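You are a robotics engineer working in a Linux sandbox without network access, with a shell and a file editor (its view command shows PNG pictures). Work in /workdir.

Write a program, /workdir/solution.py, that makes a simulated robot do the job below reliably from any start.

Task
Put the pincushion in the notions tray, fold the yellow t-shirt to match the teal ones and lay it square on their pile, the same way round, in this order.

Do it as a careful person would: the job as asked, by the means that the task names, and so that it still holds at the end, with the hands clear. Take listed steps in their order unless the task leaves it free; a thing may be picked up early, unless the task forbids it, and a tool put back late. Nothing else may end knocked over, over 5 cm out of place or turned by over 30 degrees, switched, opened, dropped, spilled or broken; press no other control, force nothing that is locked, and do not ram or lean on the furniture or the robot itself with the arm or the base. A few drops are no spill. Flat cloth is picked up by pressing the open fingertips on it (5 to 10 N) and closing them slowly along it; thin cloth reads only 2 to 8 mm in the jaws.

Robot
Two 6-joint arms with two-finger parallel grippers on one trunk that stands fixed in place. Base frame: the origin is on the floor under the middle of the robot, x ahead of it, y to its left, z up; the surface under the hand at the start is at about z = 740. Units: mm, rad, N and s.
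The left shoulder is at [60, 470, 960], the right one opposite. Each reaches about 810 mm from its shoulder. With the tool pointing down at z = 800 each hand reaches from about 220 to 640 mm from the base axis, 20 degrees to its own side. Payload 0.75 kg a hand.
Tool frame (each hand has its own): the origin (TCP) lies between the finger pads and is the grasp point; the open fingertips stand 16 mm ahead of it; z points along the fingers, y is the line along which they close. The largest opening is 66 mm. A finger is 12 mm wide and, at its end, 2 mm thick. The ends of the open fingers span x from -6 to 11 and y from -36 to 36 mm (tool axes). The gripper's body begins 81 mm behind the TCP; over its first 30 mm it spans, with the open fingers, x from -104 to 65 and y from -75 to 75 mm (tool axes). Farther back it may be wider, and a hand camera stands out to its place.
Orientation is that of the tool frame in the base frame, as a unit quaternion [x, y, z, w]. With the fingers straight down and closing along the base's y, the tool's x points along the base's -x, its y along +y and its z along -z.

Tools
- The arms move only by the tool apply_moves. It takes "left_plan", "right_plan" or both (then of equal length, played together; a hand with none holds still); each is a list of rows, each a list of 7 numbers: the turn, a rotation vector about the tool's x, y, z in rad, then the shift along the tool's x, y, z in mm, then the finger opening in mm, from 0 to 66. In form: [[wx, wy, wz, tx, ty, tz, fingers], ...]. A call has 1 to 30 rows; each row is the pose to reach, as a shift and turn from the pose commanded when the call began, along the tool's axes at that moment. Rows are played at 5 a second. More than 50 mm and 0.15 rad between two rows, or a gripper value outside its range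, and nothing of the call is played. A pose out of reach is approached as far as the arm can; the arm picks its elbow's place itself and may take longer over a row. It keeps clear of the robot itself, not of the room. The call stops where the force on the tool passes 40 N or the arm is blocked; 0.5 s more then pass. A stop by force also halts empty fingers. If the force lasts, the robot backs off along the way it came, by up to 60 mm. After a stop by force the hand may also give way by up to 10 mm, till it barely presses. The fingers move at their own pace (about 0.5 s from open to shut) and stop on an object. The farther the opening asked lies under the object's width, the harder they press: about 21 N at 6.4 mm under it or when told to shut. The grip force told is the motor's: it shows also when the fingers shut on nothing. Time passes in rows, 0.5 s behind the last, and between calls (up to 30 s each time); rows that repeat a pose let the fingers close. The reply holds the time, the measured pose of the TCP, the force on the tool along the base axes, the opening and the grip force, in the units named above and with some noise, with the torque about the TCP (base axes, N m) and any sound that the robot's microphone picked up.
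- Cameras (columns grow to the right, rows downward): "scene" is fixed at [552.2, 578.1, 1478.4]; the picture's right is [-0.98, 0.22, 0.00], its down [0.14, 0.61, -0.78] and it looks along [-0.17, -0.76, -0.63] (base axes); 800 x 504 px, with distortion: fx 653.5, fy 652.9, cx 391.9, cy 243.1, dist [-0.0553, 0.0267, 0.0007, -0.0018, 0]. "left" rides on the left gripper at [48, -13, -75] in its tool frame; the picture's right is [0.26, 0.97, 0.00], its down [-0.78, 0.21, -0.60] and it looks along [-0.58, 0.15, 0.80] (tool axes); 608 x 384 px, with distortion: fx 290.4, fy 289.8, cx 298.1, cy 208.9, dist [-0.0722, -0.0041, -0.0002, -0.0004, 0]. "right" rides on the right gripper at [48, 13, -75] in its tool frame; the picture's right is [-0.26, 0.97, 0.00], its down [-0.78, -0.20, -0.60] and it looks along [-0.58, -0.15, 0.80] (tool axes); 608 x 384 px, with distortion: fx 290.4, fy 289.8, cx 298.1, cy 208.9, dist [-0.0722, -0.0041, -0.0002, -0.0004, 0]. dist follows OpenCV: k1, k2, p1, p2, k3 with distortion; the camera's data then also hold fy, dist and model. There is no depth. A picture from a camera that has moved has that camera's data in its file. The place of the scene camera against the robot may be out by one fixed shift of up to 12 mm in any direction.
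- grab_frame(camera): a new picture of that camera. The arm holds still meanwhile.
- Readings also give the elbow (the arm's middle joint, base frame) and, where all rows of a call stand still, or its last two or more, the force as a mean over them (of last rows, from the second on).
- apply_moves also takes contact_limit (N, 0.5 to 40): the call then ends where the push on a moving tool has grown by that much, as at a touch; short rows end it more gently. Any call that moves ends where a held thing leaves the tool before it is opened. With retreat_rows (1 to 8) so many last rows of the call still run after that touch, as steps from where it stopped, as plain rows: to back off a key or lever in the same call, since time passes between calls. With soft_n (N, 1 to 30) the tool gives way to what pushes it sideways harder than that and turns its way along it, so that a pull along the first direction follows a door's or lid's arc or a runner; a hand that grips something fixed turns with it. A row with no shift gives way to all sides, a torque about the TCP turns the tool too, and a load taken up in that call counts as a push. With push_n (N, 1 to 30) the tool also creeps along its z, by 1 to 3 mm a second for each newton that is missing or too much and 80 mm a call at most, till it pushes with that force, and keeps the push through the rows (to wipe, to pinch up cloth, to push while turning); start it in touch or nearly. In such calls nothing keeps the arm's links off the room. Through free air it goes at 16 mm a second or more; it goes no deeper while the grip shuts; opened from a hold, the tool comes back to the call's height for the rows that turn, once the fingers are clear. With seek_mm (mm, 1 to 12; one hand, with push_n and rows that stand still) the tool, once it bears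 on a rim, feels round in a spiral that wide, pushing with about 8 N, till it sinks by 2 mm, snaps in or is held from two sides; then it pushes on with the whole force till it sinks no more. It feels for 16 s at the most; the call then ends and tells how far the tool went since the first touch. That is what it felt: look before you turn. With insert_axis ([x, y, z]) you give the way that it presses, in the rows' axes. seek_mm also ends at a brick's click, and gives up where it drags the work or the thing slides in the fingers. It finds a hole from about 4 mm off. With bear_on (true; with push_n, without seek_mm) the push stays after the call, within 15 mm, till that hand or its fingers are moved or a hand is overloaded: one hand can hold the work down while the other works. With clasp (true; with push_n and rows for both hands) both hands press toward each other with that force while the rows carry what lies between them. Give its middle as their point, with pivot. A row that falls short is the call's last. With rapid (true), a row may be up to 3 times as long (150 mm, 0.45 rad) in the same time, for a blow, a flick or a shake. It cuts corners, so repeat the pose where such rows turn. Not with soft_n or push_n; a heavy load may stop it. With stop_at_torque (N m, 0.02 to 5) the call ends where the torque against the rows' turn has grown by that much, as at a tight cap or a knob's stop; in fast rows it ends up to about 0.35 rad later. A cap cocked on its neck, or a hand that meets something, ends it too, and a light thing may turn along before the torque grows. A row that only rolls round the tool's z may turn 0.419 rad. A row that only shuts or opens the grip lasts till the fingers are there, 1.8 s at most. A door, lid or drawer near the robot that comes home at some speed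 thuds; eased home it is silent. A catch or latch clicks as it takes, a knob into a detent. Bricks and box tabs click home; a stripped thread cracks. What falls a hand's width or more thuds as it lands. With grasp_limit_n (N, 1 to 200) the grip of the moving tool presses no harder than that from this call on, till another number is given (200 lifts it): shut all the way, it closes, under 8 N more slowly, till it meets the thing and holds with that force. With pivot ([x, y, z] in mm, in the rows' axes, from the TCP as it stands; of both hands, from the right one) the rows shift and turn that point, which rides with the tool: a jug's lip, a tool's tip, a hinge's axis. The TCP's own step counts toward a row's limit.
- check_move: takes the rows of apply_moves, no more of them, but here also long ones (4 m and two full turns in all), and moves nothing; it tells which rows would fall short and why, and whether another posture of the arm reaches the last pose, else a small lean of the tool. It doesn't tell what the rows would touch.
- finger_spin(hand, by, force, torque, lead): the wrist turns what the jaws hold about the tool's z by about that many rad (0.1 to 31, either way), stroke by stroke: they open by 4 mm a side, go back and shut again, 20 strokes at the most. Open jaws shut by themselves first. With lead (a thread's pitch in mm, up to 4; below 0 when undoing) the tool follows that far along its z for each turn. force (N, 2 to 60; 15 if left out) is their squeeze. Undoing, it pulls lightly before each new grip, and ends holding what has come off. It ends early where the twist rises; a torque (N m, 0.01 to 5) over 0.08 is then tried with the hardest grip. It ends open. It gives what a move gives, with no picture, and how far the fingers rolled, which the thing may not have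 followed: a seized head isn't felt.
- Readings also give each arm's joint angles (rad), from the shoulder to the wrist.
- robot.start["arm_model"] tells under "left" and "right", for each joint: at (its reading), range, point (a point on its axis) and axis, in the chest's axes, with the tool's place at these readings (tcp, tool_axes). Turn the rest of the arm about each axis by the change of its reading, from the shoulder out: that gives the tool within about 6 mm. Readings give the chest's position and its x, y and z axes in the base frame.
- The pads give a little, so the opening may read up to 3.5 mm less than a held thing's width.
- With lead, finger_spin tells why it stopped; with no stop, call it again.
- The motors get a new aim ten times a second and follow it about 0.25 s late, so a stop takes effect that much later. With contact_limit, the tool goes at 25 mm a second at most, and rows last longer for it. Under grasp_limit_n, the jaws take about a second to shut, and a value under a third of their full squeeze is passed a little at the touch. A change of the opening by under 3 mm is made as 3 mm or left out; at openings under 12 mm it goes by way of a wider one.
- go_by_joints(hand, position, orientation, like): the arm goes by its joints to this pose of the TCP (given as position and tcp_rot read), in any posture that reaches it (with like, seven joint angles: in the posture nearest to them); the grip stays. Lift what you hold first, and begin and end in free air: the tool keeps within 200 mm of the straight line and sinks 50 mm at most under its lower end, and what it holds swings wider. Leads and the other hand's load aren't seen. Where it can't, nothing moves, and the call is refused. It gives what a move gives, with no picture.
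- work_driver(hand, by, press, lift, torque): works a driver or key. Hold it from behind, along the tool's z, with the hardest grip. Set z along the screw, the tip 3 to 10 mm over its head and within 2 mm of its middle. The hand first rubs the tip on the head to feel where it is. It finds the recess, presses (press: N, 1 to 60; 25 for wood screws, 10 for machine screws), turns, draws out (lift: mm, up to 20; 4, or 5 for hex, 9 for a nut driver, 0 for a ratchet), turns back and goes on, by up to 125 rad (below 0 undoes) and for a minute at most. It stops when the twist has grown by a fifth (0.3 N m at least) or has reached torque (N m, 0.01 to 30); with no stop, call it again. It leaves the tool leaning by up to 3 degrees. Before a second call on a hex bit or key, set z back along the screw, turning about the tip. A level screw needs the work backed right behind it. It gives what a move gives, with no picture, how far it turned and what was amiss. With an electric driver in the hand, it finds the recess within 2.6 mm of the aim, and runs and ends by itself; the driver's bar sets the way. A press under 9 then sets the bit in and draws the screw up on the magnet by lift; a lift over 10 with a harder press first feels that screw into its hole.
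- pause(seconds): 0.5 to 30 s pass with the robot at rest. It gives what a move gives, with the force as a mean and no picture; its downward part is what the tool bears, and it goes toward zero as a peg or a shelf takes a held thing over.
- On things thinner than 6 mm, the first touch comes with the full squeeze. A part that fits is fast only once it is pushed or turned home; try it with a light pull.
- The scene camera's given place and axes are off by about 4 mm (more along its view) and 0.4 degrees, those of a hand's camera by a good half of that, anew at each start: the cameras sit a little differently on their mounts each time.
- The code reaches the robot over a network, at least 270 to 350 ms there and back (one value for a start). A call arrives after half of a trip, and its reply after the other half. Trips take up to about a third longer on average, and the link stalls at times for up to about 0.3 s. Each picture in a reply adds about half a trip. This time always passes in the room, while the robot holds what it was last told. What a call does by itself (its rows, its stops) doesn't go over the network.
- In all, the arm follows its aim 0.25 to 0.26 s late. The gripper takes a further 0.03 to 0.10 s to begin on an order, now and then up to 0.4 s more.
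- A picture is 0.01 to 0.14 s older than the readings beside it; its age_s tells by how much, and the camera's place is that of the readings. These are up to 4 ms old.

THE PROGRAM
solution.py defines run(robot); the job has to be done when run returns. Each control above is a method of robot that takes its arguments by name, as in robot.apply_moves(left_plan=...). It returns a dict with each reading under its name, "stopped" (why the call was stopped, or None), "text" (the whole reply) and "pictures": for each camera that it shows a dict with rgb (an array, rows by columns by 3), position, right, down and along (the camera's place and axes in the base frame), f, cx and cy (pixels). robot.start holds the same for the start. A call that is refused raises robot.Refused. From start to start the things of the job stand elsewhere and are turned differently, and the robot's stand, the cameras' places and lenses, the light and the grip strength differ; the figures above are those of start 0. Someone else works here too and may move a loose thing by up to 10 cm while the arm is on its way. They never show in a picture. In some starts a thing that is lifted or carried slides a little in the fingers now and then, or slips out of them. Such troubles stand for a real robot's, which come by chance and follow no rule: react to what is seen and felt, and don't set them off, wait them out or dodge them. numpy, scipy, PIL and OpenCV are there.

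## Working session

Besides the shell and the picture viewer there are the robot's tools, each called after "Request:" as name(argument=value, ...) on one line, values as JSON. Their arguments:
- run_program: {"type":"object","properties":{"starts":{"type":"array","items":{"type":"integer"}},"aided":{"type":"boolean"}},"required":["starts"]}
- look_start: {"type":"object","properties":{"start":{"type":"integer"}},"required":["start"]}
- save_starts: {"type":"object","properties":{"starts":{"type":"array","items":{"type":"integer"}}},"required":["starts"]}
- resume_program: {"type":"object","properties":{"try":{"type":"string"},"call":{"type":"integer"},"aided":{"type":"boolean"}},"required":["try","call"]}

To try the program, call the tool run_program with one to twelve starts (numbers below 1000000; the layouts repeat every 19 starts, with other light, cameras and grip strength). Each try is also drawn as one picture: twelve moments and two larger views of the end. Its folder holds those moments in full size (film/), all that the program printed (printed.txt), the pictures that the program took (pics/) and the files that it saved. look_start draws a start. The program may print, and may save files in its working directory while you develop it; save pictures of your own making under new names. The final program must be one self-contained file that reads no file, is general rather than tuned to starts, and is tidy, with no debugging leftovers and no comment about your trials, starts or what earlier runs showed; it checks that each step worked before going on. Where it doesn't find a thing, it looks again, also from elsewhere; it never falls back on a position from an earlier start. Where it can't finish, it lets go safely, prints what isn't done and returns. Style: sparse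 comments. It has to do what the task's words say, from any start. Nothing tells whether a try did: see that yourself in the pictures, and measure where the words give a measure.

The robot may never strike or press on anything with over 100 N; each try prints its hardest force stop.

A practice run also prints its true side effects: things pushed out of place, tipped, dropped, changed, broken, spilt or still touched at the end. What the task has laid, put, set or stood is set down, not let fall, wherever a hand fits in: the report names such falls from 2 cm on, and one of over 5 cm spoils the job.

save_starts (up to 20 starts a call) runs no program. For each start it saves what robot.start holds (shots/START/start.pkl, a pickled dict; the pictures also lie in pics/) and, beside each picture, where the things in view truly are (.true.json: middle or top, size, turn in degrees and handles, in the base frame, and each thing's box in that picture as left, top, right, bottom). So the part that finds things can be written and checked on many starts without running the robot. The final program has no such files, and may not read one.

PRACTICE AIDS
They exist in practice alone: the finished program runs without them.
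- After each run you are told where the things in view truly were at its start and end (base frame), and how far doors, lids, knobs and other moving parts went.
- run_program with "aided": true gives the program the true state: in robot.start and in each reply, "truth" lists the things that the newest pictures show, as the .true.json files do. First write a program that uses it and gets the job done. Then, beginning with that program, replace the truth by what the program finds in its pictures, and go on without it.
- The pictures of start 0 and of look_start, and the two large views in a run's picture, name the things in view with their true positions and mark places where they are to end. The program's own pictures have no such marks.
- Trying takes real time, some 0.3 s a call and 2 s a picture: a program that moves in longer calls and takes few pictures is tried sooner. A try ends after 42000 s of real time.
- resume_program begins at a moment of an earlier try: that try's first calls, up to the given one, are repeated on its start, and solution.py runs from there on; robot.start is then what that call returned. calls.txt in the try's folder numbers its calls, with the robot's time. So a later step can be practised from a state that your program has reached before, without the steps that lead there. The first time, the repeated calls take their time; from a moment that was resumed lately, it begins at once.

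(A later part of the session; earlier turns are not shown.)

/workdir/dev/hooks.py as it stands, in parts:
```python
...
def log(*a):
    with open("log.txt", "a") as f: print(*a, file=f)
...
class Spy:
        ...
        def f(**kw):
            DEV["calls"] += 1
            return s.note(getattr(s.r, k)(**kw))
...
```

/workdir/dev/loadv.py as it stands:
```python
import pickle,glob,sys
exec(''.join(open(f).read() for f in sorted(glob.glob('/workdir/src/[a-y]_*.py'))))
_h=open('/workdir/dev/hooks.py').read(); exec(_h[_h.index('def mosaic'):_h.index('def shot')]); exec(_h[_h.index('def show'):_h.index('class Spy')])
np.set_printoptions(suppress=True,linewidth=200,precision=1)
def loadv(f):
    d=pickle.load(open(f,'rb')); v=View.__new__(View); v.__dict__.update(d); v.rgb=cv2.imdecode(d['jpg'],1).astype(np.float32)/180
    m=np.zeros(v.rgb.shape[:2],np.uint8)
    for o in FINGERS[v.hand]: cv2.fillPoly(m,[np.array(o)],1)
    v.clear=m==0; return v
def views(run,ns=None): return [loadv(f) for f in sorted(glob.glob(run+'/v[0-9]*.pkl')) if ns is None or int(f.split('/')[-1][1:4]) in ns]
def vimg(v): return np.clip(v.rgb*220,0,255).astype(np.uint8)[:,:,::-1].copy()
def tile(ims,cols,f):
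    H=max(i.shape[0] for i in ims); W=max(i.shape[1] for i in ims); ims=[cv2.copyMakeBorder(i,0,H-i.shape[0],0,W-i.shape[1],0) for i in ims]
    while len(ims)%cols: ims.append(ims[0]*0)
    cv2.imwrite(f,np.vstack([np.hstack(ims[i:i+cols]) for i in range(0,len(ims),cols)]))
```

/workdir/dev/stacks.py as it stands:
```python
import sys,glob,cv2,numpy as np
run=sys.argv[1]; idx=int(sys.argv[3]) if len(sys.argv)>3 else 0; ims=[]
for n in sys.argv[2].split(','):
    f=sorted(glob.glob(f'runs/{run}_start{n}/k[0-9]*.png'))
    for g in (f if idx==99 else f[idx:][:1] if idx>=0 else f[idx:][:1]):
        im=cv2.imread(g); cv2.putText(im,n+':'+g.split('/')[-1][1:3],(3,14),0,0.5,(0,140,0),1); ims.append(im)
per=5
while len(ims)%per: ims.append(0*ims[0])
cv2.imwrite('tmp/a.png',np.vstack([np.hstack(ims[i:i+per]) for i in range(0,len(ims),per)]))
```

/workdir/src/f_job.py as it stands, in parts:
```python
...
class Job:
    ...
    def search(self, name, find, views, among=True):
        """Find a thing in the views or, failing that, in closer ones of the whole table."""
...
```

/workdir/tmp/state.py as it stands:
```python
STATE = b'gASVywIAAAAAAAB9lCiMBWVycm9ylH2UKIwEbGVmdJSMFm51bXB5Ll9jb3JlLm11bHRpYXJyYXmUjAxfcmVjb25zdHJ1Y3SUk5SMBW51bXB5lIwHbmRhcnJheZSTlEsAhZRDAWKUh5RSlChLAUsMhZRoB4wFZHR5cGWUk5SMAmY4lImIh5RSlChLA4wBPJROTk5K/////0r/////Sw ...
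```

```bash
cd /workdir; ls runs | cut -c1-3 | uniq -c | tr '\n' ' '; cat dev/y6.py; sed -n '/def tuck_side/,/def fold_sides/p' tmp/src_022/f_job.py; sed -n '/def at_fold/,/def clear_pile/p' tmp/src_022/f_job.py
```

```text
      1 002       3 004       6 005      10 006       4 007       1 008       1 009       1 010       1 011       1 012       1 013       1 014       1 015       1 016       1 017      12 018      12 019      12 020       6 021      12 022      12 023 def teal():
    T = DEV["truth"]; return [(T[k]["centre"][:2], T[k]["yaw"] + 90) for k in ("teal_top", "teal_low") if k in T]
def est(job): return job.pile.centre.round().tolist(), round(heading(job.pile.axis), 1), round(job.pile.length), round(job.pile.width)
def strip(job):
    shirt, frame = job.spread()
    for k in range(3):
        done, shirt = job.tuck_side(shirt, frame, "right"), job.see_shirt()
        if done: break
    frame, miss = shirt.fit(NECKLINE + flank("left"), frame)
    frame = shirt.centred(frame, [1]) or frame
    job.note("side1", shirt, frame, miss, shirt.span(frame, np.arange(-320, -30, 40))[:, 0])
    for k in range(3):
        done, shirt = job.tuck_side(shirt, frame, "left"), job.see_shirt()
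        if done: break
    frame, widths = shirt.squared(frame, np.arange(-320, -40, 20))
    job.note("strip", shirt, frame, widths, shirt.extent(frame).ravel())
    return shirt, frame
def grab(job, frame, along):
    for k in range(2):
        if job.pinch({h: job.at_fold(h, frame, along, 0, 45, 40) for h in HANDS}): return True
    raise Failed("no pinch")
VAR = dict(zip((0, 1, 2, 4, 6, 8, 9, 11, 12, 13, 14, 3), "123" * 4))
def experiment(job, L):
    var = VAR.get(L, "1"); log("VAR", var)
    job.survey()
    job.put_cushion_away()
    shirt, frame = strip(job)
    if var == "3":
        job.tuck_hem(shirt, frame); shirt = job.see_shirt()
        frame = Box(GRID[shirt.mask].mean(axis=0), frame.axis)
        frame, widths = shirt.squared(frame, np.arange(-60, 51, 10))
        job.note("packet", shirt, frame, widths, shirt.extent(frame).ravel())
    job.rig.move({"left": [ASIDE["left"]]})
    job.see_pile(); log("PILE home", est(job), teal()); home = job.pile
    job.slide_pile(job.beside(shirt)); log("PILE goal", est(job)); job.see_pile(); log("PILE there", est(job), teal())
    job.pile.centre += [0, 3]
    job.rig.move({"right": [OVERLOOK["right"]]})
    if var == "1":
        along = shirt.extent(frame)[1, 0] - 203; grab(job, frame, along)
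    elif var == "2":
        along = shirt.extent(frame)[1, 0] - 198; grab(job, frame, along)
        job.carry({h: [job.rise(h, 12)] + [job.at_fold(h, frame, along + a, z) for a, z in HEM_PATH] for h in HANDS}); along -= 110
    else:
        along = shirt.extent(frame)[0, 0] + 15; grab(job, frame, along)
    job.lay_on_pile(frame, along)
    job.rig.move({"left": [job.rise("left", 200), ASIDE["left"]]})
    job.see_stack(); scene(job, "laid")
    job.slide_pile(home); job.see_stack(); log("PILE back", est(job), teal()); scene(job, "back")
LAYS = 9
    def tuck_side(self, shirt, frame, side):
        """Lift the shirt along a fold line, so that the side hangs, and lay it down onto that side."""
        sign, yaw, (upper, lower) = SIGN[side], heading(frame.axis), FOLD_LINE[side]
        hem = max(shirt.extent(frame)[0, 0] + 22, (283 - frame.point(0, sign * lower)[0]) / frame.axis[0])
        places = {side: (SHOULDER_GRIP, upper), other(side): (hem, lower)}
        if not self.pinch({hand: self.grip(hand, frame.point(u, sign * v), yaw, 28) for hand, (u, v) in places.items()}):
            return False

        def pose(hand, inward, height):
            u, v = places[hand]
            if hand != side:
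                inward, height = max(0.88 * inward, -8), 0.88 * height + 1.5
            return way(at(frame.point(u + (3 if hand == side else -3), sign * (v - inward)), height), step=30)

        if self.carry({hand: [self.rise(hand, 12)] + [pose(hand, *step) for step in SIDE_PATH[side]] for hand in HANDS}):
            self.release(HANDS, 30)
        return True

    def tuck_hem(self, shirt, frame):
        """Lift the strip across its middle and lay the collar half over the hem half."""
        line = shirt.extent(frame)[1, 0] - TOP_HALF
        leans = {hand: -24 * SIGN[hand] * left_of(frame.axis) for hand in HANDS}

        def pose(hand, ahead, height, across=54.0):
            return way(at(frame.point(line + ahead, SIGN[hand] * across), height),
                       heading(frame.axis) + 90 * SIGN[hand], leans[hand], step=30)

        grips = {hand: np.r_[pose(hand, 0, 0, 52)[:6], 40, 45] for hand in HANDS}
        if not self.pinch(grips):
            return False
        if self.carry({hand: [self.rise(hand, 12)] + [pose(hand, *step) for step in HEM_PATH] for hand in HANDS}):
            self.release(HANDS, 40)
        return True

    def fold(self, shirt, frame):
        """Sides and hem under, each step checked. Returns the packet and its frame, or None."""
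        def attempt(step, *side):
            seen = shirt
            for _ in range(3):
                done, seen = step(seen, frame, *side), self.see_shirt()
                if done:
                    break
            return seen

        shirt = attempt(self.tuck_side, "right")
        frame, miss = shirt.fit(NECKLINE + flank("left"), frame)
        frame = shirt.centred(frame, [1]) or frame
        self.note("side1", shirt, frame, miss, shirt.span(frame, np.arange(-320, -30, 40))[:, 0])
        shirt = attempt(self.tuck_side, "left")
        frame, widths = shirt.squared(frame, np.arange(-320, -40, 20))
        self.note("strip", shirt, frame, widths, shirt.extent(frame).ravel())
        shirt = attempt(self.tuck_hem)
        frame = Box(GRID[shirt.mask].mean(axis=0), frame.axis)
        frame, widths = shirt.squared(frame, np.arange(-60, 51, 10))
        self.note("packet", shirt, frame, widths, shirt.extent(frame).ravel())
        return shirt, frame

    # ------------------------------------------------------------ onto the pile

    def see_pile(self):
        views = [self.look_at("right", self.pile.centre, 300, yaw) for yaw in (0, 50)]
        self.pile = find_pile(views, self.top)[0]

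    def see_stack(self):
        """The outline of the shirt on the pile, whatever the height of its parts."""
        views = [self.look_at("right", self.pile.point(along, across), 330, yaw)
                 for along, across, yaw in ((20, 110, -20), (70, 40, 20), (0, -20, 60))]
        hull = np.any([footprint(views, is_yellow, height)[0] for height in range(28, 77, 8)], axis=0)
        parts = blobs(grow(grow(hull & self.top & self.pile.mask(150), -2), 2))
        return Shirt(parts[0], views) if parts else None

    def beside(self, shirt):
        """A place right of the shirt that the pile gets to along an arc, and where both hands reach over it."""
        (x, y), yaw = self.pile.centre, heading(self.pile.axis)
        cloth = GRID[shirt.mask & (GRID[..., 0] < 520)][:, 1].min()
        run = max(cloth - 110 - y, 1.0)
        tray = GRID[self.tray.mask() & (GRID[..., 1] > cloth - 240)][:, 0].min(initial=1000)
        wanted = min(max(365, self.sides[0] + 125), tray - 120)
        turned = np.clip(2 * np.degrees(np.arctan2(x - wanted, run)) - yaw, -2, 10)
        turned = np.clip(turned, yaw - run / 9, yaw + run / 9)
        x -= run * np.tan(np.radians(yaw + turned) / 2)
        x += np.clip(wanted - x, -0.1 * run, 0.1 * run)
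        return Box((x, y + run - abs(turned)), toward(turned), PILE_LENGTH, PILE_WIDTH)

    def slide_pile(self, goal):
        """Push the pile by its side, with both fingertips, along an arc to the goal."""
        start, yaw = self.pile, heading(self.pile.axis)
        swing = wrap(heading(goal.axis) - yaw)
        chord = Box(start.centre, toward(yaw + swing / 2))
        ahead, across = chord.local(goal.centre)
        sign, slant = np.sign(across), np.clip(ahead / abs(across), -0.3, 0.3)

        def pose(share, gap, height, step):
            bulge = across * np.radians(swing) * share * (1 - share) / 2
            box = Box(chord.point(share * ahead + bulge, share * across), toward(yaw + share * swing))
            point = box.point(-slant * PILE_WIDTH / 2 - 4, -sign * (PILE_WIDTH / 2 + gap))
            return way(at(point, height), yaw + share * swing + 90 * sign, 14 * min(sign, 0) * left_of(box.axis), OPEN, step)

        gap = 20 if sign > 0 else 40
        self.rig.move({"left": [self.rise("left", CLEAR), ASIDE["left"]]})
        self.rig.move({"right": [self.rise("right", CLEAR), pose(0, gap, CLEAR, 45), pose(0, gap, 7, 25), pose(0, 6, 7, 8)]
                      + [pose(share, 6, 7, 15) for share in (0.25, 0.5, 0.75, 1, 1)]
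                      + [pose(1, gap, 9, 12), pose(1, gap, CLEAR, 30)]})
        self.pile = goal

    def at_fold(self, hand, frame, along, height, step=30.0, opening=None):
        """A hand beside the frame's middle line, closing along it and leaning away from the other hand."""
        point = frame.point(along, SIGN[hand] * FOLD_GRIP)
        lean = -FOLD_LEAN[hand] * left_of(frame.axis) - [0.55 * max(275 - point[0], 0), 0]
        return way(at(point, height), heading(frame.axis) + 90 * SIGN[hand], lean, opening, step)

    def lay_on_pile(self, frame, along):
        """Lift the shirt by the fold that both hands hold, and lay it on the pile from the collar back."""
        ways = {hand: [self.rise(hand, 12), self.at_fold(hand, frame, along + 30, 130), self.at_fold(hand, frame, along + 60, 255)]
                + [self.at_fold(hand, self.pile, *step) for step in PILE_PATH] for hand in HANDS}
        if not self.carry(ways):
            return False
        self.release(HANDS, 40)
        return True
    def at_fold(self, hand, frame, along, height, step=30.0, opening=None):
        """A hand beside the frame's middle line, closing along it and leaning away from the other hand."""
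        point = frame.point(along, SIGN[hand] * FOLD_GRIP)
        lean = -FOLD_LEAN[hand] * left_of(frame.axis) - [0.55 * max(275 - point[0], 0), 0]
        return way(at(point, height), heading(frame.axis) + 90 * SIGN[hand], lean, opening, step)

    def lay_on_pile(self, frame, along):
        """Lift the shirt by the fold that both hands hold, and lay it on the pile from the collar back."""
        ways = {hand: [self.rise(hand, 12), self.at_fold(hand, frame, along + 30, 130), self.at_fold(hand, frame, along + 60, 255)]
                + [self.at_fold(hand, self.pile, *step) for step in PILE_PATH] for hand in HANDS}
        if not self.carry(ways):
            return False
        self.release(HANDS, 40)
        return True
```

```bash
cd /workdir; ls runs/020_start8/*.png runs/022_start1/*.png runs/019_start1/*.png | xargs -n1 basename | tr '\n' ' '; echo; for d in runs/022_start{0,1,6,9,11,13}; do grep -h "^SCENE.*laid" $d/log.txt | cut -c1-220; done; grep -h "HEM_PATH =" -r tmp/src_0*/; grep -h "^NOTE packet" runs/01[89]*/log.txt runs/02*/log.txt | cut -c1-200; python3 dev/stacks.py 022 0,1,2,6,9,11,13 0; cp tmp/a.png tmp/b.png;  python3 dev/stacks.py 023 105,107,109,111,112,113 0; python3 -c "
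import cv2,numpy as np
cv2.imwrite('tmp/a.png',np.vstack([cv2.imread('tmp/b.png'),cv2.imread('tmp/a.png')]))"
```

```text
film.png m01_see.png m02_see.png m03_see.png m04_see.png m05_see.png m06_see.png m07_see.png m20_end.png s08_under_l.png s09_under.png s10_shut_l.png s11_shut.png s12_up_l.png s13_up.png s14_edge_l.png s15_edge.png s16_on_l.png s17_on.png s18_down_l.png s19_down.png s21_end_l.png s22_end.png film.png k09_stack.png k11_stack.png m01_see.png m02_see.png m03_see.png m04_see.png m05_see.png m06_see.png m07_see.png m08_see.png s10_laid.png s12_nudged.png film.png k12_stack.png k14_stack.png m01_see.png m02_see.png m03_see.png m04_see.png m05_see.png m06_see.png m07_see.png m08_see.png m09_see.png m10_see.png m11_see.png s13_laid.png s15_back.png 
SCENE 8 laid c115 {'own_corners': [[405.0, -148.0, 787.0], [423.0, -271.0, 779.0], [416.0, -201.0, 795.0], [423.0, -164.0, 789.0]], 'neck': [463.0, -179.0, 782.0], 'top_z': 820.0} [367.0, -192.0, 770.0]
SCENE 13 laid c154 {'own_corners': [[421.0, -129.0, 793.0], [432.0, -268.0, 783.0], [437.0, -230.0, 784.0], [390.0, -195.0, 790.0]], 'neck': [453.0, -173.0, 782.0], 'top_z': 814.0} [364.0, -177.0, 770.0]
SCENE 13 laid c164 {'own_corners': [[439.0, -125.0, 786.0], [423.0, -262.0, 788.0], [421.0, -225.0, 789.0], [403.0, -192.0, 786.0]], 'neck': [450.0, -178.0, 782.0], 'top_z': 823.0} [359.0, -183.0, 770.0]
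SCENE 9 laid c137 {'own_corners': [[425.0, -147.0, 787.0], [424.0, -232.0, 784.0], [406.0, -219.0, 797.0], [397.0, -192.0, 806.0]], 'neck': [454.0, -172.0, 782.0], 'top_z': 821.0} [359.0, -176.0, 770.0]
SCENE 9 laid c135 {'own_corners': [[367.0, -120.0, 789.0], [334.0, -205.0, 797.0], [319.0, -174.0, 813.0], [354.0, -144.0, 795.0]], 'neck': [400.0, -182.0, 787.0], 'top_z': 825.0} [301.0, -161.0, 770.0]
SCENE 11 laid c149 {'own_corners': [[383.0, -145.0, 793.0], [393.0, -228.0, 785.0], [386.0, -225.0, 805.0], [374.0, -186.0, 806.0]], 'neck': [431.0, -180.0, 784.0], 'top_z': 820.0} [345.0, -176.0, 770.0]
HEM_PATH = [(50, 80), (140, 125), (20, 122), (-70, 50), (-110, 20)]
HEM_PATH = [(50, 80), (140, 125), (20, 122), (-70, 50), (-110, 20)]
HEM_PATH = [(50, 80), (140, 125), (20, 122), (-70, 50), (-110, 20)]
NOTE packet [393.5  -4.3] 1.4 [152.1 150.1 148.1 148.3 148.3 150.3 152.3 156.2 156.3 158.3 158.1 158.3] [-97.9 -83.8 103.3  80.9]
NOTE packet [395.9  44.2] 1.4 [174.1 178.3 176.4 176.3 180.1 182.2 188.1 192.1 192.5 190.5 188.5 188.5] [-97.4 -97.9 101.   97.5]
NOTE packet [412.8  -8.6] -2.6 [148.7 152.3 154.2 154.8 160.3 168.7 170.5 166.3 162.9 154.8 156.8 156.8] [-103.6  -82.4  103.6   88.3]
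NOTE packet [426.3  -7.8] -1.5 [154.2 154.1 154.2 155.9 160.  162.1 174.  180.2 188.2 192.2 194.  188. ] [-103.   -99.3  102.5   95.4]
NOTE packet [420.3  24.2] 2.0 [172. 176. 178. 180. 182. 184. 184. 184. 180. 176. 178. 182.] [-94.1 -92.7  98.2  93.8]
NOTE packet [405.6  22.6] 3.5 [168.1 170.1 172.1 174.1 176.1 178.1 182.  188.  188.1 184.  174.  160.1] [-95.7 -93.9 105.5  94.6]
NOTE packet [418.4  54.1] 3.8 [182.  188.1 194.1 200.1 202.1 204.1 206.1 212.1 226.1 230.3 230.3 226.3] [ -95.  -122.3  102.5  118.1]
NOTE packet [410.5  52.7] -3.2 [166.5 166.5 166.1 166.4 168.1 168.4 170.4 178.6 186.6 190.6 190.4 189.9] [-99.4 -98.5 102.9  96.7]
NOTE packet [411.   27.1] 5.3 [171.1 173.1 174.9 175.1 176.5 177.7 177.7 183.1 197.4 196.  192.  187.3] [-96.  -99.8  97.6 103.5]
NOTE packet [417.1  36.7] -3.7 [158.2 156.2 156.4 158.4 162.3 172.3 174.5 174.2 162.5 162.5 162.5 160.5] [-104.3  -84.6  105.6   89.5]
NOTE packet [418.2  27.7] 1.5 [154.8 155.5 157.  159.4 160.6 162.8 180.7 181.4 181.4 179.4 167.4 170.9] [-97.6 -91.7  98.6  96.3]
NOTE packet [416.7  38. ] -1.5 [156.  156.  158.  156.1 160.  162.1 164.1 166.  166.1 166.1 164.1 164. ] [-94.1 -83.6  98.4  83.9]
NOTE packet [434.6  36.3] 3.0 [225.5 231.7 237.2 245.4 253.8 263.5 273.6 282.2 284.6 278.5 274.5 268.5] [ -97.3 -142.   102.8  145.8]
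NOTE packet [411.6  31.3] -6.1 [152.5 154.2 156.3 158.4 170.3 172.2 171.9 169.9 167.9 166.4 166.3 166.5] [-95.6 -84.7  99.1  89.8]
NOTE packet [419.7  10.5] 2.0 [166.  168.1 170.1 172.1 178.  182.  186.  188.  188.1 190.  190.  190. ] [-95.1 -95.6  98.   97.7]
NOTE packet [422.   16.3] 2.0 [158.2 158.2 156.2 158.1 160.2 164.  166.1 168.1 172.2 174.3 174.3 176.1] [-95.6 -88.9  99.4  87.9]
NOTE packet [414.4  21.3] -6.7 [160.  162.  162.  164.  164.  172.  174.  176.  178.  172.  168.  168.1] [-92.7 -86.1  98.8  90.2]
NOTE packet [423.1  62.3] 4.6 [164.6 163.6 163.2 162.8 166.8 168.8 178.7 187.3 190.  188.  185.9 183.5] [-93.9 -95.7  95.7  97.3]
NOTE packet [449.7  23.3] 3.3 [162.3 164.5 168.3 172.2 172.7 176.2 182.2 184.7 182.1 180.6 182.  178.5] [-92.2 -92.6  97.5  92.5]
NOTE packet [412.8  25.5] -0.9 [170. 170. 168. 172. 176. 182. 182. 180. 186. 190. 190. 192.] [-94.  -98.7  99.7  95. ]
NOTE packet [420.5  36.6] 2.9 [162.  160.1 160.1 162.  164.  166.1 168.  170.  170.  168.1 170.  168.1] [-94.8 -85.2 102.   88. ]
NOTE packet [418.2  17.6] 2.1 [172. 172. 174. 176. 180. 184. 186. 192. 194. 198. 200. 202.] [ -96.6 -101.8   94.3  100.7]
NOTE packet [419.5  21.6] 6.1 [161.9 160.9 159.9 158.6 162.4 166.6 170.7 172.8 172.8 172.6 175.8 178. ] [-93.6 -87.9  97.5  90.7]
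NOTE packet [440.  42.] 3.0 [172.4 172.1 170.3 170.3 176.1 178.1 182.2 184.3 188.3 190.4 190.3 186.4] [-93.5 -96.1 101.8  95.2]
NOTE packet [414.9  14.7] 1.4 [166.  168.  168.1 168.1 168.1 170.1 174.  174.1 176.1 176.1 178.  176. ] [-93.7 -89.5  99.9  90. ]
NOTE packet [402.4  45.6] 14.2 [169.8 174.1 179.3 185.9 191.4 195.3 200.  204.1 206.  208.3 210.3 206.8] [ -95.9 -103.9  102.6  106.1]
```

View /workdir/tmp/a.png

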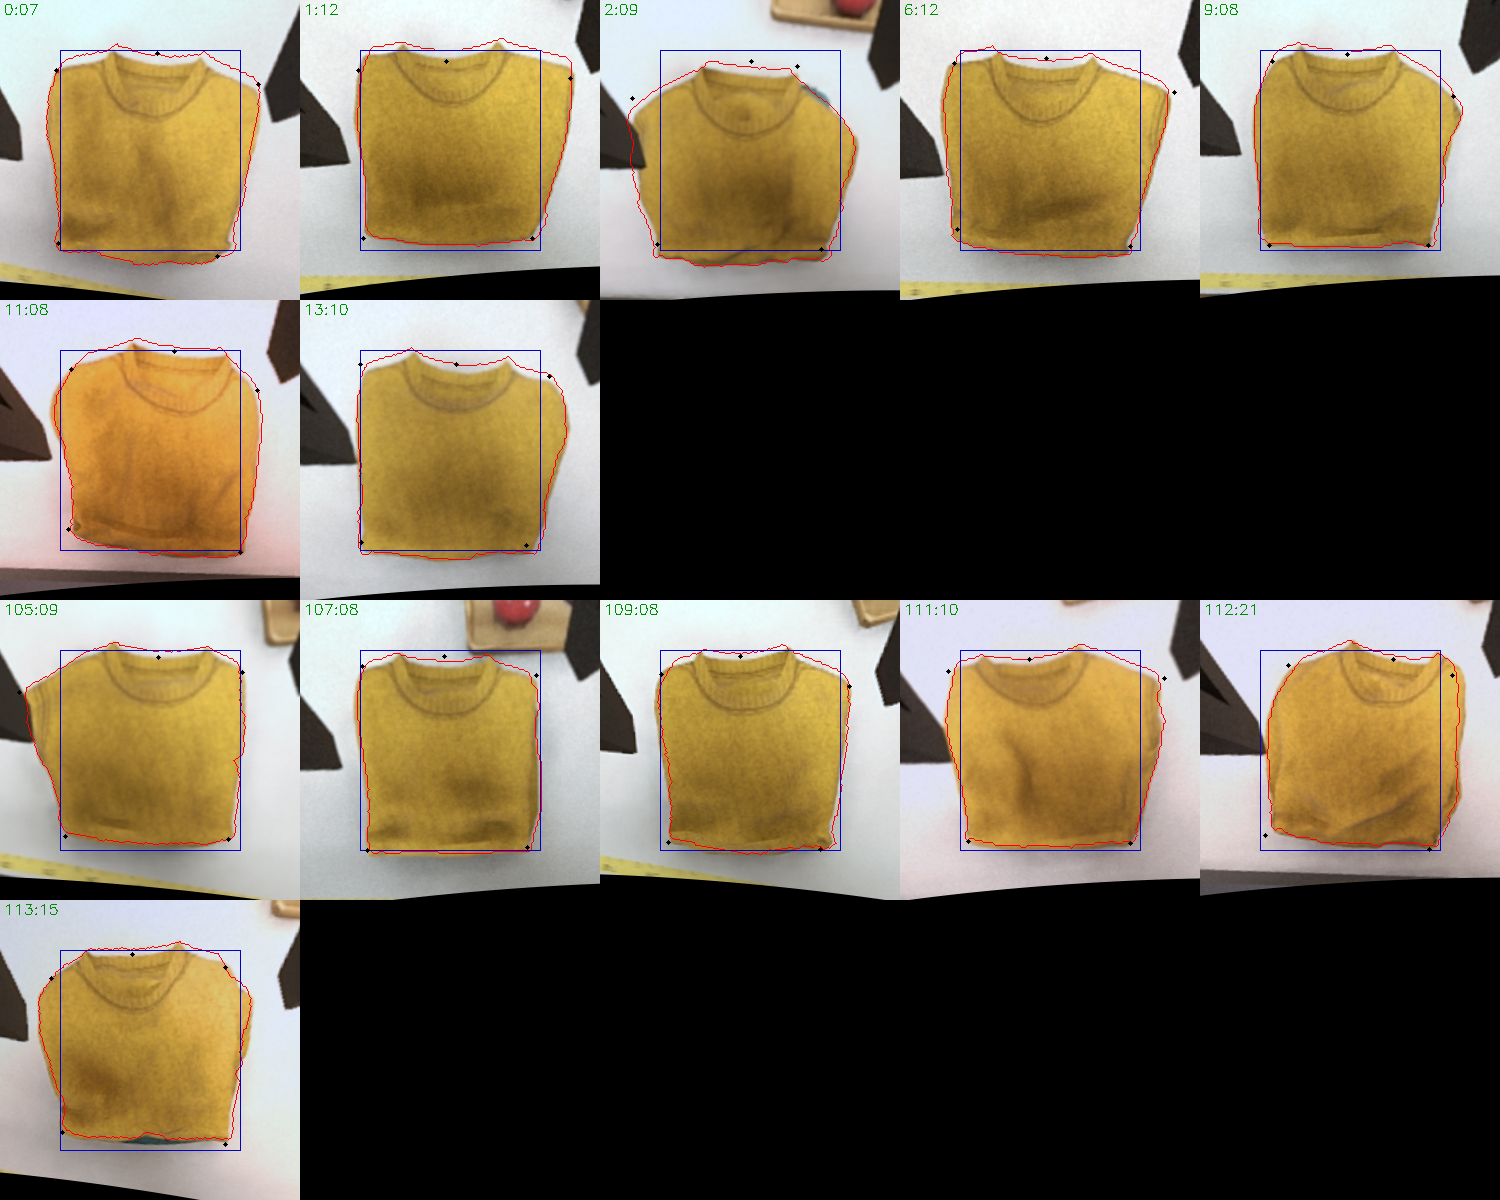

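```bash
cd /workdir; cat dev/y3.py dev/y4.py dev/y5.py | cut -c1-220; sed -n '/onto the pile/,$p' tmp/src_019/f_job.py | cut -c1-200 | head -90; python3 - <<'E'
import cv2,numpy as np,glob
fs=[f for s in (1,8) for f in sorted(glob.glob(f'runs/019_start{s}/s*.png')) if not f.endswith('_l.png')]
print(fs[:3],len(fs))
E
```

```text
def note(job, name, shirt, frame, *a): log("NOTE", name, frame.centre, round(heading(frame.axis), 1), *a)
Job.note = note
def stack_shot(job, S, name):
    t = DEV["truth"]["teal_top"]; P = Box(t["centre"][:2], toward(t["yaw"] + 90), 199, 180); Y = DEV["truth"]["yellow t-shirt"]
    g = P.point(*np.meshgrid(np.arange(150, -150, -1.), np.arange(150, -150, -1.), indexing="ij")); im = np.clip(top_down(S.views[1], 55, g)[0] * 225, 0, 255).astype(np.uint8)[:, :, ::-1].copy()
    px = lambda p: np.int32(150 - P.local(p)[..., ::-1])
    cv2.polylines(im, [px(S.rim)], True, (0, 0, 255), 1); cv2.rectangle(im, (60, 50), (240, 250), (200, 0, 0), 1)
    for c in Y["corners"] + [Y["neck"]]: cv2.circle(im, tuple(map(int, px(np.array(c[:2])))), 2, (0, 0, 0), -1)
    DEV["s"] = DEV.get("s", 0) + 1; cv2.imwrite(f"k{DEV['s']:02d}_{name}.png", im)
    log("STACK", name, f"v{DEV['n']} c{DEV['calls']}", "corners", P.local(np.array(Y["corners"])[:, :2]).round().tolist(), "neck", P.local(np.array(Y["neck"][:2])).round(), "top", Y["top_z"], "teal", t["centre"], t["yaw"
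_stack = Job.see_stack
def see_stack(job):
    S = _stack(job)
    if S: stack_shot(job, S, "stack")
    return S
Job.see_stack = see_stack
SECOND = {"A": [(40, 80), (120, 158), (135, 135), (55, 55), (12, 18), (-18, 11)], "B": [(40, 90), (125, 180), (146, 148), (55, 55), (12, 18), (-18, 11)], "C": [(40, 85), (122, 168), (140, 140), (55, 55), (10, 20), (-38, 
VAR = dict(zip((0, 1, 2, 4, 6, 8, 9, 11, 12, 13, 14, 17), [("ABC"[k % 3], *[(56, -20, 0), (56, -20, 18), (44, -20, 14), (56, -36, 14)][k // 3]) for k in range(12)]))
def experiment(job, L):
    global EDGE_GAP, EDGE_AHEAD, EDGE_LEAN
    T = DEV["truth"]; var = VAR[L]; log("VAR", var); SIDE_PATH["left"] = SECOND[var[0]]; EDGE_GAP, EDGE_AHEAD, EDGE_LEAN = var[1:]
    job.survey()
    job.put_cushion_away()
    shirt, frame = job.fold(*job.spread())
    job.rig.move({"left": [ASIDE["left"]]})
    job.see_pile(); job.pile.centre = job.pile.point(5, 3); log("pile", vars(job.pile), T["teal_top"])
    job.slide_onto_pile(shirt, frame) or job.slide_onto_pile(job.see_shirt(), frame)
    S = job.see_stack(); scene(job, "laid")
    rim = job.pile.local(S.rim); u, v = rim[np.argmax(rim[:, 1] - 100 * (rim[:, 0] > 40))]
    if v > 98:
        job.nudge(job.pile.point(u - 25, 96), -left_of(job.pile.axis), v - 96 + 28); job.see_stack(); scene(job, "nudged")
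LAYS = 9
def teal():
    T = DEV["truth"]; return [(T[k]["centre"][:2], T[k]["yaw"] + 90) for k in ("teal_top", "teal_low") if k in T]
def est(job): return job.pile.centre.round().tolist(), round(heading(job.pile.axis), 1), round(job.pile.length), round(job.pile.width)
def experiment(job, L):
    job.survey(); job.see_pile(); log("PILE home", est(job), teal()); home = job.pile
    y = min(home.centre[1] + 220, -290)
    dx = np.clip(365 - home.centre[0], -0.15 * (y - home.centre[1]), 0.15 * (y - home.centre[1]))
    goal = Box((home.centre[0] + dx, y), toward(heading(home.axis) + np.clip(8 - heading(home.axis), -12, 12)), home.length, home.width)
    job.slide_pile(goal); log("PILE goal", est(job)); job.see_pile(); log("PILE there", est(job), teal())
    job.slide_pile(home); job.see_pile(); log("PILE back", est(job), teal())
    # ------------------------------------------------------------ onto the pile

    def pile_views(self):
        return [self.look_at("right", self.pile.centre, 300, yaw) for yaw in (0, 50)]

    def slide_onto_pile(self, shirt, frame):
        """Pinch the packet's right edge and draw it up onto the pile."""
        pile, (low, high) = self.pile, shirt.extent(frame)
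        middle = (low[0] + high[0]) / 2
        right, left = np.median(shirt.span(frame, middle + np.arange(-30, 31, 10)), axis=0)
        point = frame.point(middle - 4, right + EDGE_GRIP - 30)
        if not self.pinch({"right": self.grip("right", point, heading(frame.axis), 60)}):
            return False
        stop = EDGE_GRIP - (left - right) / 2 - 4

        def pose(across, height, step=20, opening=None):
            return way(at(pile.point(-4, across), height), heading(pile.axis), None, opening, step)

        first = point - 35 * left_of(frame.axis)
        lead_in = np.clip(pile.local(first)[1] - 60, 90, 190)
        if self.carry({"right": [self.rise("right", 15), way(at(first, 60), step=15), pose(lead_in, 80), pose(stop, 84),
                                 pose(stop, 61, 6)]}):
            self.rig.move({"right": [pose(stop - gap / 2, 61 + k, opening=gap)
                                     for k, gap in enumerate((14, 26, 38, 52, 66, 66))] + [pose(stop - 33, 120)]})
        return True


['runs/019_start1/s09_under.png', 'runs/019_start1/s11_shut.png', 'runs/019_start1/s13_up.png'] 14
```

```bash
cd /workdir; python3 - <<'E'
import re,glob,collections
D=collections.defaultdict(list)
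for f in sorted(glob.glob('runs/02[23]_start*/log.txt')):
    L=open(f).read().split('\n'); ctx=None;k=0
    for i,l in enumerate(L):
        if l.startswith('> '):
            ctx=l.split()[1]
            if ctx=='fold_sides':k=0
            if ctx=='tuck_side': k+=1; ctx+=str(2-k%2)
        if l.startswith('  held True') and ctx:
            j=i-1
            while not L[j].startswith('  c'): j-=1
            nxt=next(x for x in L[i+1:] if x.startswith('  c'))
            D[f[5:8],ctx].append('/'.join(re.findall(r'op ([\d.]+)',L[j]))+'>'+'/'.join(re.findall(r'op ([\d.]+)',nxt)))
for k,v in D.items():
    if k[1] in('tuck_side1','tuck_side2','lay_on_pile','slide_pile'): print(k,' '.join(v[:14]))
E
grep -A4 "slide_onto_pile c" runs/020_start{1,2,8,11}/log.txt | cut -c1-170 | head -30; sed -n '/> lay_on_pile/,/< lay_on_pile/p' runs/023_start111/log.txt | cut -c1-260
```

```text
('022', 'tuck_side1') 4.0/4.0>4.0/4.0 3.1/2.9>2.6/2.9 3.1/3.5>2.9/3.3 7.0/6.6>1.8/2.4 2.9/3.1>2.8/2.6 4.0/3.2>3.2/3.6 2.0/3.2>2.5/2.0 3.2/2.9>2.5/3.2 2.5/2.3>2.2/2.3
('022', 'tuck_side2') 3.2/4.3>3.2/2.2 3.5/2.4>3.1/2.4 3.1/3.4>3.0/3.1 3.6/3.6>3.6/3.2 3.8/3.0>3.5/2.8 3.2/3.2>2.9/3.2 3.2/2.3>2.9/2.3
('022', 'slide_pile') 3.2/6.1>3.2/5.0 4.2/4.4>4.0/4.0 3.1/3.8>3.1/3.8 6.9/6.0>6.0/5.0 6.0/3.5>2.5/3.5 4.7/3.6>4.3/3.2 6.3/4.7>5.0/4.7
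('023', 'tuck_side1') 3.2/2.5>2.5/3.0 2.2/2.2>2.0/2.2 3.2/2.1>1.9/3.1 3.3/2.5>2.4/3.1 3.0/2.2>2.2/2.6 2.6/1.6>1.6/2.6 3.7/2.2>0.0/3.3 4.8/3.0>2.2/4.1 3.9/2.3>2.3/3.4 3.4/2.3>2.3/3.1 2.2/2.0>2.0/2.0 2.5/2.2>2.2/2.0 3.1/2.8>2.5/2.5 3.4/1.9>1.6/3.4
('023', 'tuck_side2') 3.5/3.4>3.3/3.4 3.0/2.5>2.9/2.5 3.3/1.9>3.3/1.9 3.2/2.6>3.2/2.6 3.0/3.0>3.0/3.0 3.4/2.3>3.1/2.3 3.4/2.3>3.1/2.3 3.4/2.7>3.4/2.7
('023', 'lay_on_pile') 8.0/6.2>3.2/3.1 4.8/7.3>4.6/3.0 4.4/7.0>4.4/6.7 3.8/3.8>3.5/3.8 7.0/6.3>4.8/3.3 3.6/3.9>3.4/3.6 3.8/3.2>3.4/3.1
runs/020_start1/log.txt:> slide_onto_pile c125
runs/020_start1/log.txt-PINCH {'right': ([406.0, -46.0], 'B@58')}
runs/020_start1/log.txt-  c126 t=305.1 w=2354 | r [406, -46, 762, 2, 0, 0, 56] err [-1.2  0.6 -0.6] F [1 0 2] op 56.5 
runs/020_start1/log.txt-  c127 t=308.9 w=2468 | r [404, -48, 732, 2, 0, 0, 0] err [ 1.  13.8 15.4] F [-4 -3 11] op 8.4 
runs/020_start1/log.txt-  held True
--
runs/020_start2/log.txt:> slide_onto_pile c101
runs/020_start2/log.txt-PINCH {'right': ([407.0, -27.0], 'hem1@29')}
runs/020_start2/log.txt-  c102 t=226.3 w=1361 | r [407, -27, 762, 3, 0, 0, 56] err [-1.5  0.7  0.4] F [1 2 2] op 57.0 
runs/020_start2/log.txt-  c103 t=229.9 w=1477 | r [405, -30, 732, 3, 0, 0, 0] err [ 0.3 12.1 14.1] F [-7 -6 10] op 8.0 
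runs/020_start2/log.txt-  held True
--
runs/020_start8/log.txt:> slide_onto_pile c109
runs/020_start8/log.txt-PINCH {'right': ([428.0, -28.0], 'hem1@42')}
runs/020_start8/log.txt-  c110 t=250.2 w=1628 | r [428, -28, 771, 3, -1, 18, 56] err [-3.2  0.6 -1.2] F [0 1 2] op 54.7 
runs/020_start8/log.txt-  c111 t=253.9 w=1735 | r [425, -31, 732, 3, -1, 18, 0] err [ 1.   9.3 11.7] F [-6 -4  9] op 7.1 
runs/020_start8/log.txt-  held True
--
runs/020_start11/log.txt:> slide_onto_pile c135
runs/020_start11/log.txt-PINCH {'right': ([390.0, -44.0], 'hem1@41')}
runs/020_start11/log.txt-  c136 t=331.0 w=2704 | r [390, -44, 767, -7, 2, 14, 44] err [-0.  -0.6 -0.4] F [1 1 2] op 43.0 
runs/020_start11/log.txt-  c137 t=334.9 w=2750 | r [387, -47, 732, -7, 2, 14, 0] err [ 5.8 11.9 19.2] F [-4 -5 15] op 6.6 
runs/020_start11/log.txt-  held True
> lay_on_pile c148
  c149 t=322.2 w=3166 | r [345, -142, 1150, -19, -19, 21, 66] err [-0.9 -1.4 -1. ] F [-7 -5 -6] op 65.9 
PINCH {'left': ([448.0, 70.0], 'A@91'), 'right': ([448.0, -38.0], 'B@113')}
  c151 t=329.8 w=3174 | l [448, 70, 762, 90, 0, -30, 40] err [ 0.4 -0.2 -1.1] F [-7  4  3] op 40.0 | r [448, -38, 762, -90, 0, 18, 40] err [ 0.5 -1.8 -1.5] F [0 0 2] op 40.0 
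  c152 t=333.5 w=3289 | l [445, 72, 732, 90, 0, -30, 0] err [ 6.5 -3.9 13.9] F [-4  3 10] op 7.0 | r [445, -41, 732, -90, 0, 18, 0] err [ 3.7  6.8 12.3] F [-6 -7 10] op 6.3 
  held True
  c154 t=342.9 w=3486 | l [258, -141, 798, 90, -9, -30, 0] err [ 0.1  1.4 -1.9] F [-4 10  3] op 4.8 | r [258, -249, 798, -90, -9, 18, 0] err [-0.4 -1.4  0.8] F [0 2 3] op 3.3 
  c155 t=344.9 w=3529 | l [258, -141, 848, 90, -9, -30, 40] err [-0.2  0.1  0.9] F [ 0  0 -3] op 39.6 | r [258, -249, 848, -90, -9, 18, 40] err [ 2.4 -0.2 -1.3] F [ 0  0 -4] op 40.3 
< lay_on_pile True
```

```bash
cd /workdir; sed -n '/> clear_pile/,/SHOT 22/p' runs/023_start105/log.txt | grep -vE "SHOT|  area|\[345, -142|\[260, -?260|^< " | cut -c1-200 | head -70; cat dev/state.py; grep -h "hardest" runs/023_start*/*.txt | head -3; ls runs/023_start105 | grep -v "pkl\|png"
```

```text
> clear_pile c144
> string_out c147
PINCH {'right': ([392.0, -316.0], 'hem1@113')}
  c149 t=345.2 w=3046 | r [392, -316, 762, 25, 0, 0, 30] err [ 0.6 -0.9 -1.2] F [2 0 3] op 30.2 
  c150 t=348.9 w=3049 | r [389, -318, 732, 25, 0, 0, 0] err [ 2.3 -0.5  8.9] F [-9 -3 17] op 0.0 
  c151 t=351.0 w=3074 | r [389, -318, 782, 25, 0, 0, 34] err [-0.4 -1.2  0.1] F [-1  1 -4] op 34.0 
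  held False
> string_out c154
PINCH {'left': ([392.0, -44.0], 'hem0@30')}
  c156 t=362.4 w=3104 | l [392, -44, 762, -57, 3, -5, 30] err [-0.2  0.1  0.9] F [-5  7  1] op 30.4 
  c157 t=366.3 w=3234 | l [389, -40, 729, -57, 3, -5, 0] err [-1.6 -4.1 12. ] F [-8 10 12] op 0.0 
  c158 t=368.3 w=3298 | l [389, -40, 779, -57, 3, -5, 34] err [-0.1  0.9  0.3] F [ 1 -3 -3] op 34.0 
  held False
> string_out c161
PINCH {'right': ([298.0, -316.0], 'hem1@168')}
  c163 t=379.1 w=3312 | r [298, -316, 762, 33, 0, 0, 30] err [-0.1 -2.2  0.8] F [1 1 2] op 30.0 
  c164 t=381.6 w=3314 | r [295, -320, 741, 33, 0, 0, 30] err [0. 0. 0.] F [-2 -1  2] op 30.0 stopped in row 8 (right hand): the force on the tool passed its limit at 60 N (the readings are from after 
  c165 t=383.7 w=3325 | r [295, -320, 791, 33, 0, 0, 34] err [3.8 3.2 1.7] F [ 0 -1 -4] op 34.1 
  held False
> string_out c169
PINCH {'left': ([404.0, -100.0], 'B@13')}
  c171 t=396.8 w=3342 | l [404, -100, 802, -59, 11, -19, 30] err [ 3.1 -0.5 -1.5] F [-8 13  2] op 30.2 
  c172 t=401.0 w=3449 | l [400, -93, 763, -59, 11, -18, 0] err [18.2 -3.1 25. ] F [-4 10 16] op 4.6 
  held True
  c174 t=408.8 w=3611 | l [370, 70, 768, -59, 0, 0, 0] err [ 0.6  0.7 -1.7] F [-4  7  2] op 4.4 
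  c175 t=410.8 w=3656 | l [370, 70, 818, -59, 0, 0, 34] err [ 0.1  0.4 -3.8] F [ 0  0 -4] op 34.4 
  c180 t=419.3 w=3676 | r [273, -177, 1040, 0, -12, 0, 66] err [-1.1  0.2  0.4] F [6 5 3] op 65.8 
  c182 t=422.5 w=3679 | r [305, -246, 1040, 50, -8, -9, 66] err [-1.3 -0.2  0.9] F [4 5 2] op 65.8 
PILE ([351.0, -200.0], 3.9, 197, 178) [([346.0, -201.0], 4.0), ([349.0, -195.0], 5.0)]
> let_go c183
> slide_pile c184
  c186 t=432.7 w=3687 | r [330, -71, 747, -86, 1, -14, 66] err [-0.9  0.3 -0.2] F [2 2 2] op 65.8 
  c187 t=438.9 w=3698 | r [363, -347, 747, -100, -2, -14, 66] err [-1.4  0.6 -0.4] F [ 2  3 -2] op 65.9 
  c188 t=440.3 w=3700 | r [369, -312, 749, -100, -2, -14, 66] err [ 0.9 -0.5 -1.7] F [-4 -4  2] op 65.8 
  c189 t=442.0 w=3701 | r [369, -312, 875, -100, -2, -14, 66] err [ 0.7  0.2 -1. ] F [ 0 -1 -3] op 65.8 
  c191 t=449.2 w=3706 | r [303, -303, 1070, -20, -11, 4, 66] err [-1.5  0.8  0.7] F [-1  0 -4] op 65.8 
  c193 t=452.0 w=3709 | r [340, -449, 1070, 20, -11, -4, 66] err [-3.4 -0.2 -0.4] F [-5  0 -3] op 65.8 
  c195 t=454.9 w=3712 | r [304, -547, 1070, 60, -6, -10, 66] err [-1.2  0.4  0. ] F [5 0 4] op 65.8 
STACK stack v60 c196 untidy inf ext [-170.  195. -160.  236.] gaps 0.43 est [2. 0.] 3 corners [[-48, 609], [-194, 682], [-184, 433], [-64, 455]] neck [-88. 499.] top 795.0 own [[-134, 680], [-135, 602
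  c198 t=460.4 w=3717 | r [267, -442, 1040, 0, -12, 0, 66] err [-1.4 -0.8  0.6] F [ 5 -1  4] op 65.8 
  c200 t=463.6 w=3720 | r [299, -511, 1040, 50, -8, -9, 66] err [0.5 0.5 0.3] F [-5  1 -3] op 65.8 
PILE ([360.0, -440.0], -13.1, 197, 176) [([355.0, -442.0], -13.0), ([356.0, -441.0], -12.0)]
> spread c201
NEXT ends ['B@70', 'hem0@36']
PINCH {'left': ([344.0, 260.0], 'hem0@34'), 'right': ([298.0, 8.0], 'B@62')}
  c205 t=474.5 w=3735 | l [344, 260, 762, -36, 0, 0, 30] err [ 0.6  4.7 -3.8] F [1 0 2] op 30.0 | r [298, 8, 762, 64, 0, 0, 30] err [-0.9 -1.3  0.5] F [0 1 3] op 29.8 
  c206 t=477.1 w=3769 | l [346, 263, 744, -37, 1, 0, 30] err [0. 0. 0.] F [0 1 6] op 30.1 | r [298, 8, 742, 64, 1, 1, 22] err [0. 0. 0.] F [1 3 3] op 21.8 stopped in row 9 (left hand): the force on th
  c207 t=479.2 w=3788 | l [346, 263, 794, -37, 1, 0, 34] err [ 4.3 -2.2  4. ] F [ 0  0 -4] op 34.1 | r [298, 8, 792, 64, 1, 1, 34] err [ 1.8  4.2 13. ] F [-2 -1 -3] op 33.9 
  held False
NEXT ends ['B@72', 'hem0@39']
PINCH {'left': ([344.0, 256.0], 'hem0@34'), 'right': ([304.0, 2.0], 'B@59')}
  c213 t=492.4 w=3801 | l [344, 256, 762, -37, 0, 0, 30] err [-0.5  0.6  0.2] F [1 0 3] op 30.1 | r [304, 2, 762, 63, 0, 0, 30] err [-1.4 -1.6 -3.3] F [-2 -4  2] op 29.9 
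  c214 t=495.4 w=3833 | l [344, 250, 745, -38, 2, -1, 14] err [0. 0. 0.] F [-2 -1  6] op 14.1 | r [301, 7, 743, 63, 1, 2, 14] err [0. 0. 0.] F [-2 -2  4] op 14.1 stopped in row 11 (left hand): the for
  c215 t=497.5 w=3855 | l [344, 250, 795, -38, 2, -1, 34] err [6.1 0.2 5.1] F [-2  1 -4] op 34.2 | r [301, 7, 793, 63, 1, 2, 34] err [ 2.7  5.  13.3] F [ 0  0 -4] op 34.1 
  held False
NEXT ends ['B@73', 'hem0@38']
PINCH {'left': ([342.0, 244.0], 'hem0@37'), 'right': ([304.0, 8.0], 'B@56')}
  c221 t=510.3 w=3869 | l [342, 244, 762, -39, 0, 0, 30] err [-0.5  0.5 -0.9] F [2 0 2] op 29.8 | r [304, 8, 762, 63, 0, 0, 30] err [ 0.7 -0.3 -1.6] F [1 2 2] op 30.2 
  c222 t=513.1 w=3905 | l [342, 240, 744, -40, 2, -1, 20] err [0. 0. 0.] F [ 0 -2  4] op 19.9 | r [303, 10, 743, 64, 1, 1, 20] err [0. 0. 0.] F [1 4 3] op 20.4 stopped in row 10 (left hand): the force
  c223 t=515.2 w=3935 | l [342, 240, 794, -40, 2, -1, 34] err [ 5.3 -0.9  5.5] F [ 0  0 -3] op 33.9 | r [303, 10, 793, 64, 1, 1, 34] err [ 3.6  2.9 11.8] F [-1 -1 -4] op 34.3 
  held False
NEXT ends ['B@73', 'hem0@41']
> string_out c228
PINCH {'left': ([344.0, 242.0], 'hem0@38')}
  c230 t=530.2 w=3949 | l [344, 242, 762, -39, 0, 0, 30] err [-1.5 -0.5 -1.2] F [ 0 -1  2] op 29.9 
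  c231 t=532.9 w=3984 | l [344, 240, 744, -39, 1, -1, 30] err [0. 0. 0.] F [0 0 5] op 29.9 stopped in row 10 (left hand): the force on the tool passed its limit at 52 N (the readings are from after th
  c232 t=535.0 w=4010 | l [344, 240, 794, -39, 1, -1, 34] err [ 3.1 -2.8  4.1] F [ 0  1 -3] op 33.9 
  held False
NEXT ends ['B@72', 'hem0@40']
> string_out c236
import sys,os,base64
exec(open('/workdir/dev/loadv.py').read())
run=sys.argv[1]
if os.path.exists(run+'/state.pkl'): b=open(run+'/state.pkl','rb').read()
else:
    V=views(run,range(1,14)); e,s,_=calibrate(V); T=V[-1].truth; t=T['teal_top']; r=T['notions tray']
    b=pickle.dumps(dict(error=e,sides=s,pile=dict(centre=np.array(t['centre'][:2]),axis=toward(t['yaw']+90),length=199,width=180),tray=dict(centre=np.array(r['top'][:2]),axis=toward(r['yaw']),length=170,width=110))); print(s,e)
open('/workdir/tmp/state.py','w').write(f'STATE = {base64.b64encode(b)!r}\n')
calls.txt
film
log.txt
pics
printed.txt
solution.py
```

```bash
cd /workdir; cat > tmp/p1.py <<'E'
import re,glob,numpy as np,sys
rows=[]
for f in sorted(glob.glob('runs/02[0-9]_start*/log.txt')):
    L=open(f).read().split('\n')
    for i,l in enumerate(L):
        if l.startswith('PINCH'):
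            c=[x for x in L[i+1:i+6] if x.startswith('  c')]
            if len(c)<2: continue
            held=next((x for x in L[i+1:i+9] if x.startswith('  held')),'')
            P=lambda s:re.findall(r'\| ([lr]) \[([^\]]*)\] err \[([^\]]*)\] F \[([^\]]*)\] op ([\d.]+)',s)
            for a,b in zip(P(c[0]),P(c[1])):
                A=np.array(a[1].split(','),float); B=np.array(b[1].split(','),float); e=np.array(b[2].split(),float); F=np.array(b[3].split(),float)
                r=np.hypot(A[0]-60,A[1]-(470 if a[0]=='l' else -470)); m=re.search(r'\((\w+) hand\).*at (\d+) N',c[1])
                stop=int(m.group(2)) if m and m.group(1)[0]==a[0] else 0
                if m and not stop: continue
                rows.append((r,A[2]-22-B[2]+2.4,e[2],F[2],float(b[4]),stop,np.hypot(*A[4:6])))
R=np.array(rows); print(len(R))
for lo in range(240,800,40):
    s=R[(R[:,0]>=lo)&(R[:,0]<lo+40)]
    if len(s):
        ok=s[(s[:,5]==0)&(s[:,1]<12)]
        print(lo,len(s),'stops',s[s[:,5]>0,5].astype(int).tolist(),'miss',int(((s[:,4]<.8)&(s[:,5]==0)).sum()),'Fz',np.percentile(ok[:,3],[5,50,95]).round() if len(ok) else '', 'errz',np.percentile(ok[:,2],[5,50,95]).round() if len(ok) else '','lean',np.median(s[:,6]).round())
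print(R[(R[:,4]<.8)&(R[:,5]==0)].round())
E
python3 tmp/p1.py
```

```text
628
280 1 stops [60] miss 0 Fz  errz  lean 0.0
320 3 stops [48, 40] miss 0 Fz [8. 8. 8.] errz [10. 10. 10.] lean 0.0
360 26 stops [44, 52] miss 1 Fz [ 8. 10. 17.] errz [ 9. 10. 12.] lean 0.0
400 94 stops [] miss 0 Fz [ 7. 10. 15.] errz [ 8. 10. 13.] lean 0.0
440 102 stops [] miss 1 Fz [ 6.  9. 14.] errz [ 7. 10. 15.] lean 0.0
480 52 stops [] miss 0 Fz [ 6.  9. 12.] errz [ 7. 11. 15.] lean 0.0
520 75 stops [44, 42, 47] miss 3 Fz [ 6.  9. 15.] errz [ 8. 12. 16.] lean 0.0
560 112 stops [] miss 2 Fz [ 6.  9. 12.] errz [ 7. 11. 15.] lean 0.0
600 60 stops [] miss 2 Fz [ 7.  9. 12.] errz [ 9. 13. 16.] lean 10.0
640 83 stops [] miss 0 Fz [ 6.  8. 11.] errz [10. 14. 20.] lean 22.0
680 15 stops [] miss 0 Fz [ 6.  8. 11.] errz [ 0. 15. 20.] lean 30.0
720 5 stops [] miss 0 Fz [4. 8. 9.] errz [ 0.  0. 13.] lean 44.0
[[592.  10.   9.   8.   0.   0.   2.]
 [540.  10.  28.  23.   0.   0.   0.]
 [539.  14.  32.  29.   0.   0.   0.]
 [540.  10.  28.  23.   0.   0.   0.]
 [479.  10.   8.   8.   0.   0.   0.]
 [638.  10.  16.  10.   0.   0.  13.]
 [366.  10.   9.  17.   0.   0.   0.]
 [612.  13.  12.  12.   0.   0.   6.]
 [573.  10.  13.  10.   0.   0.   0.]]
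```

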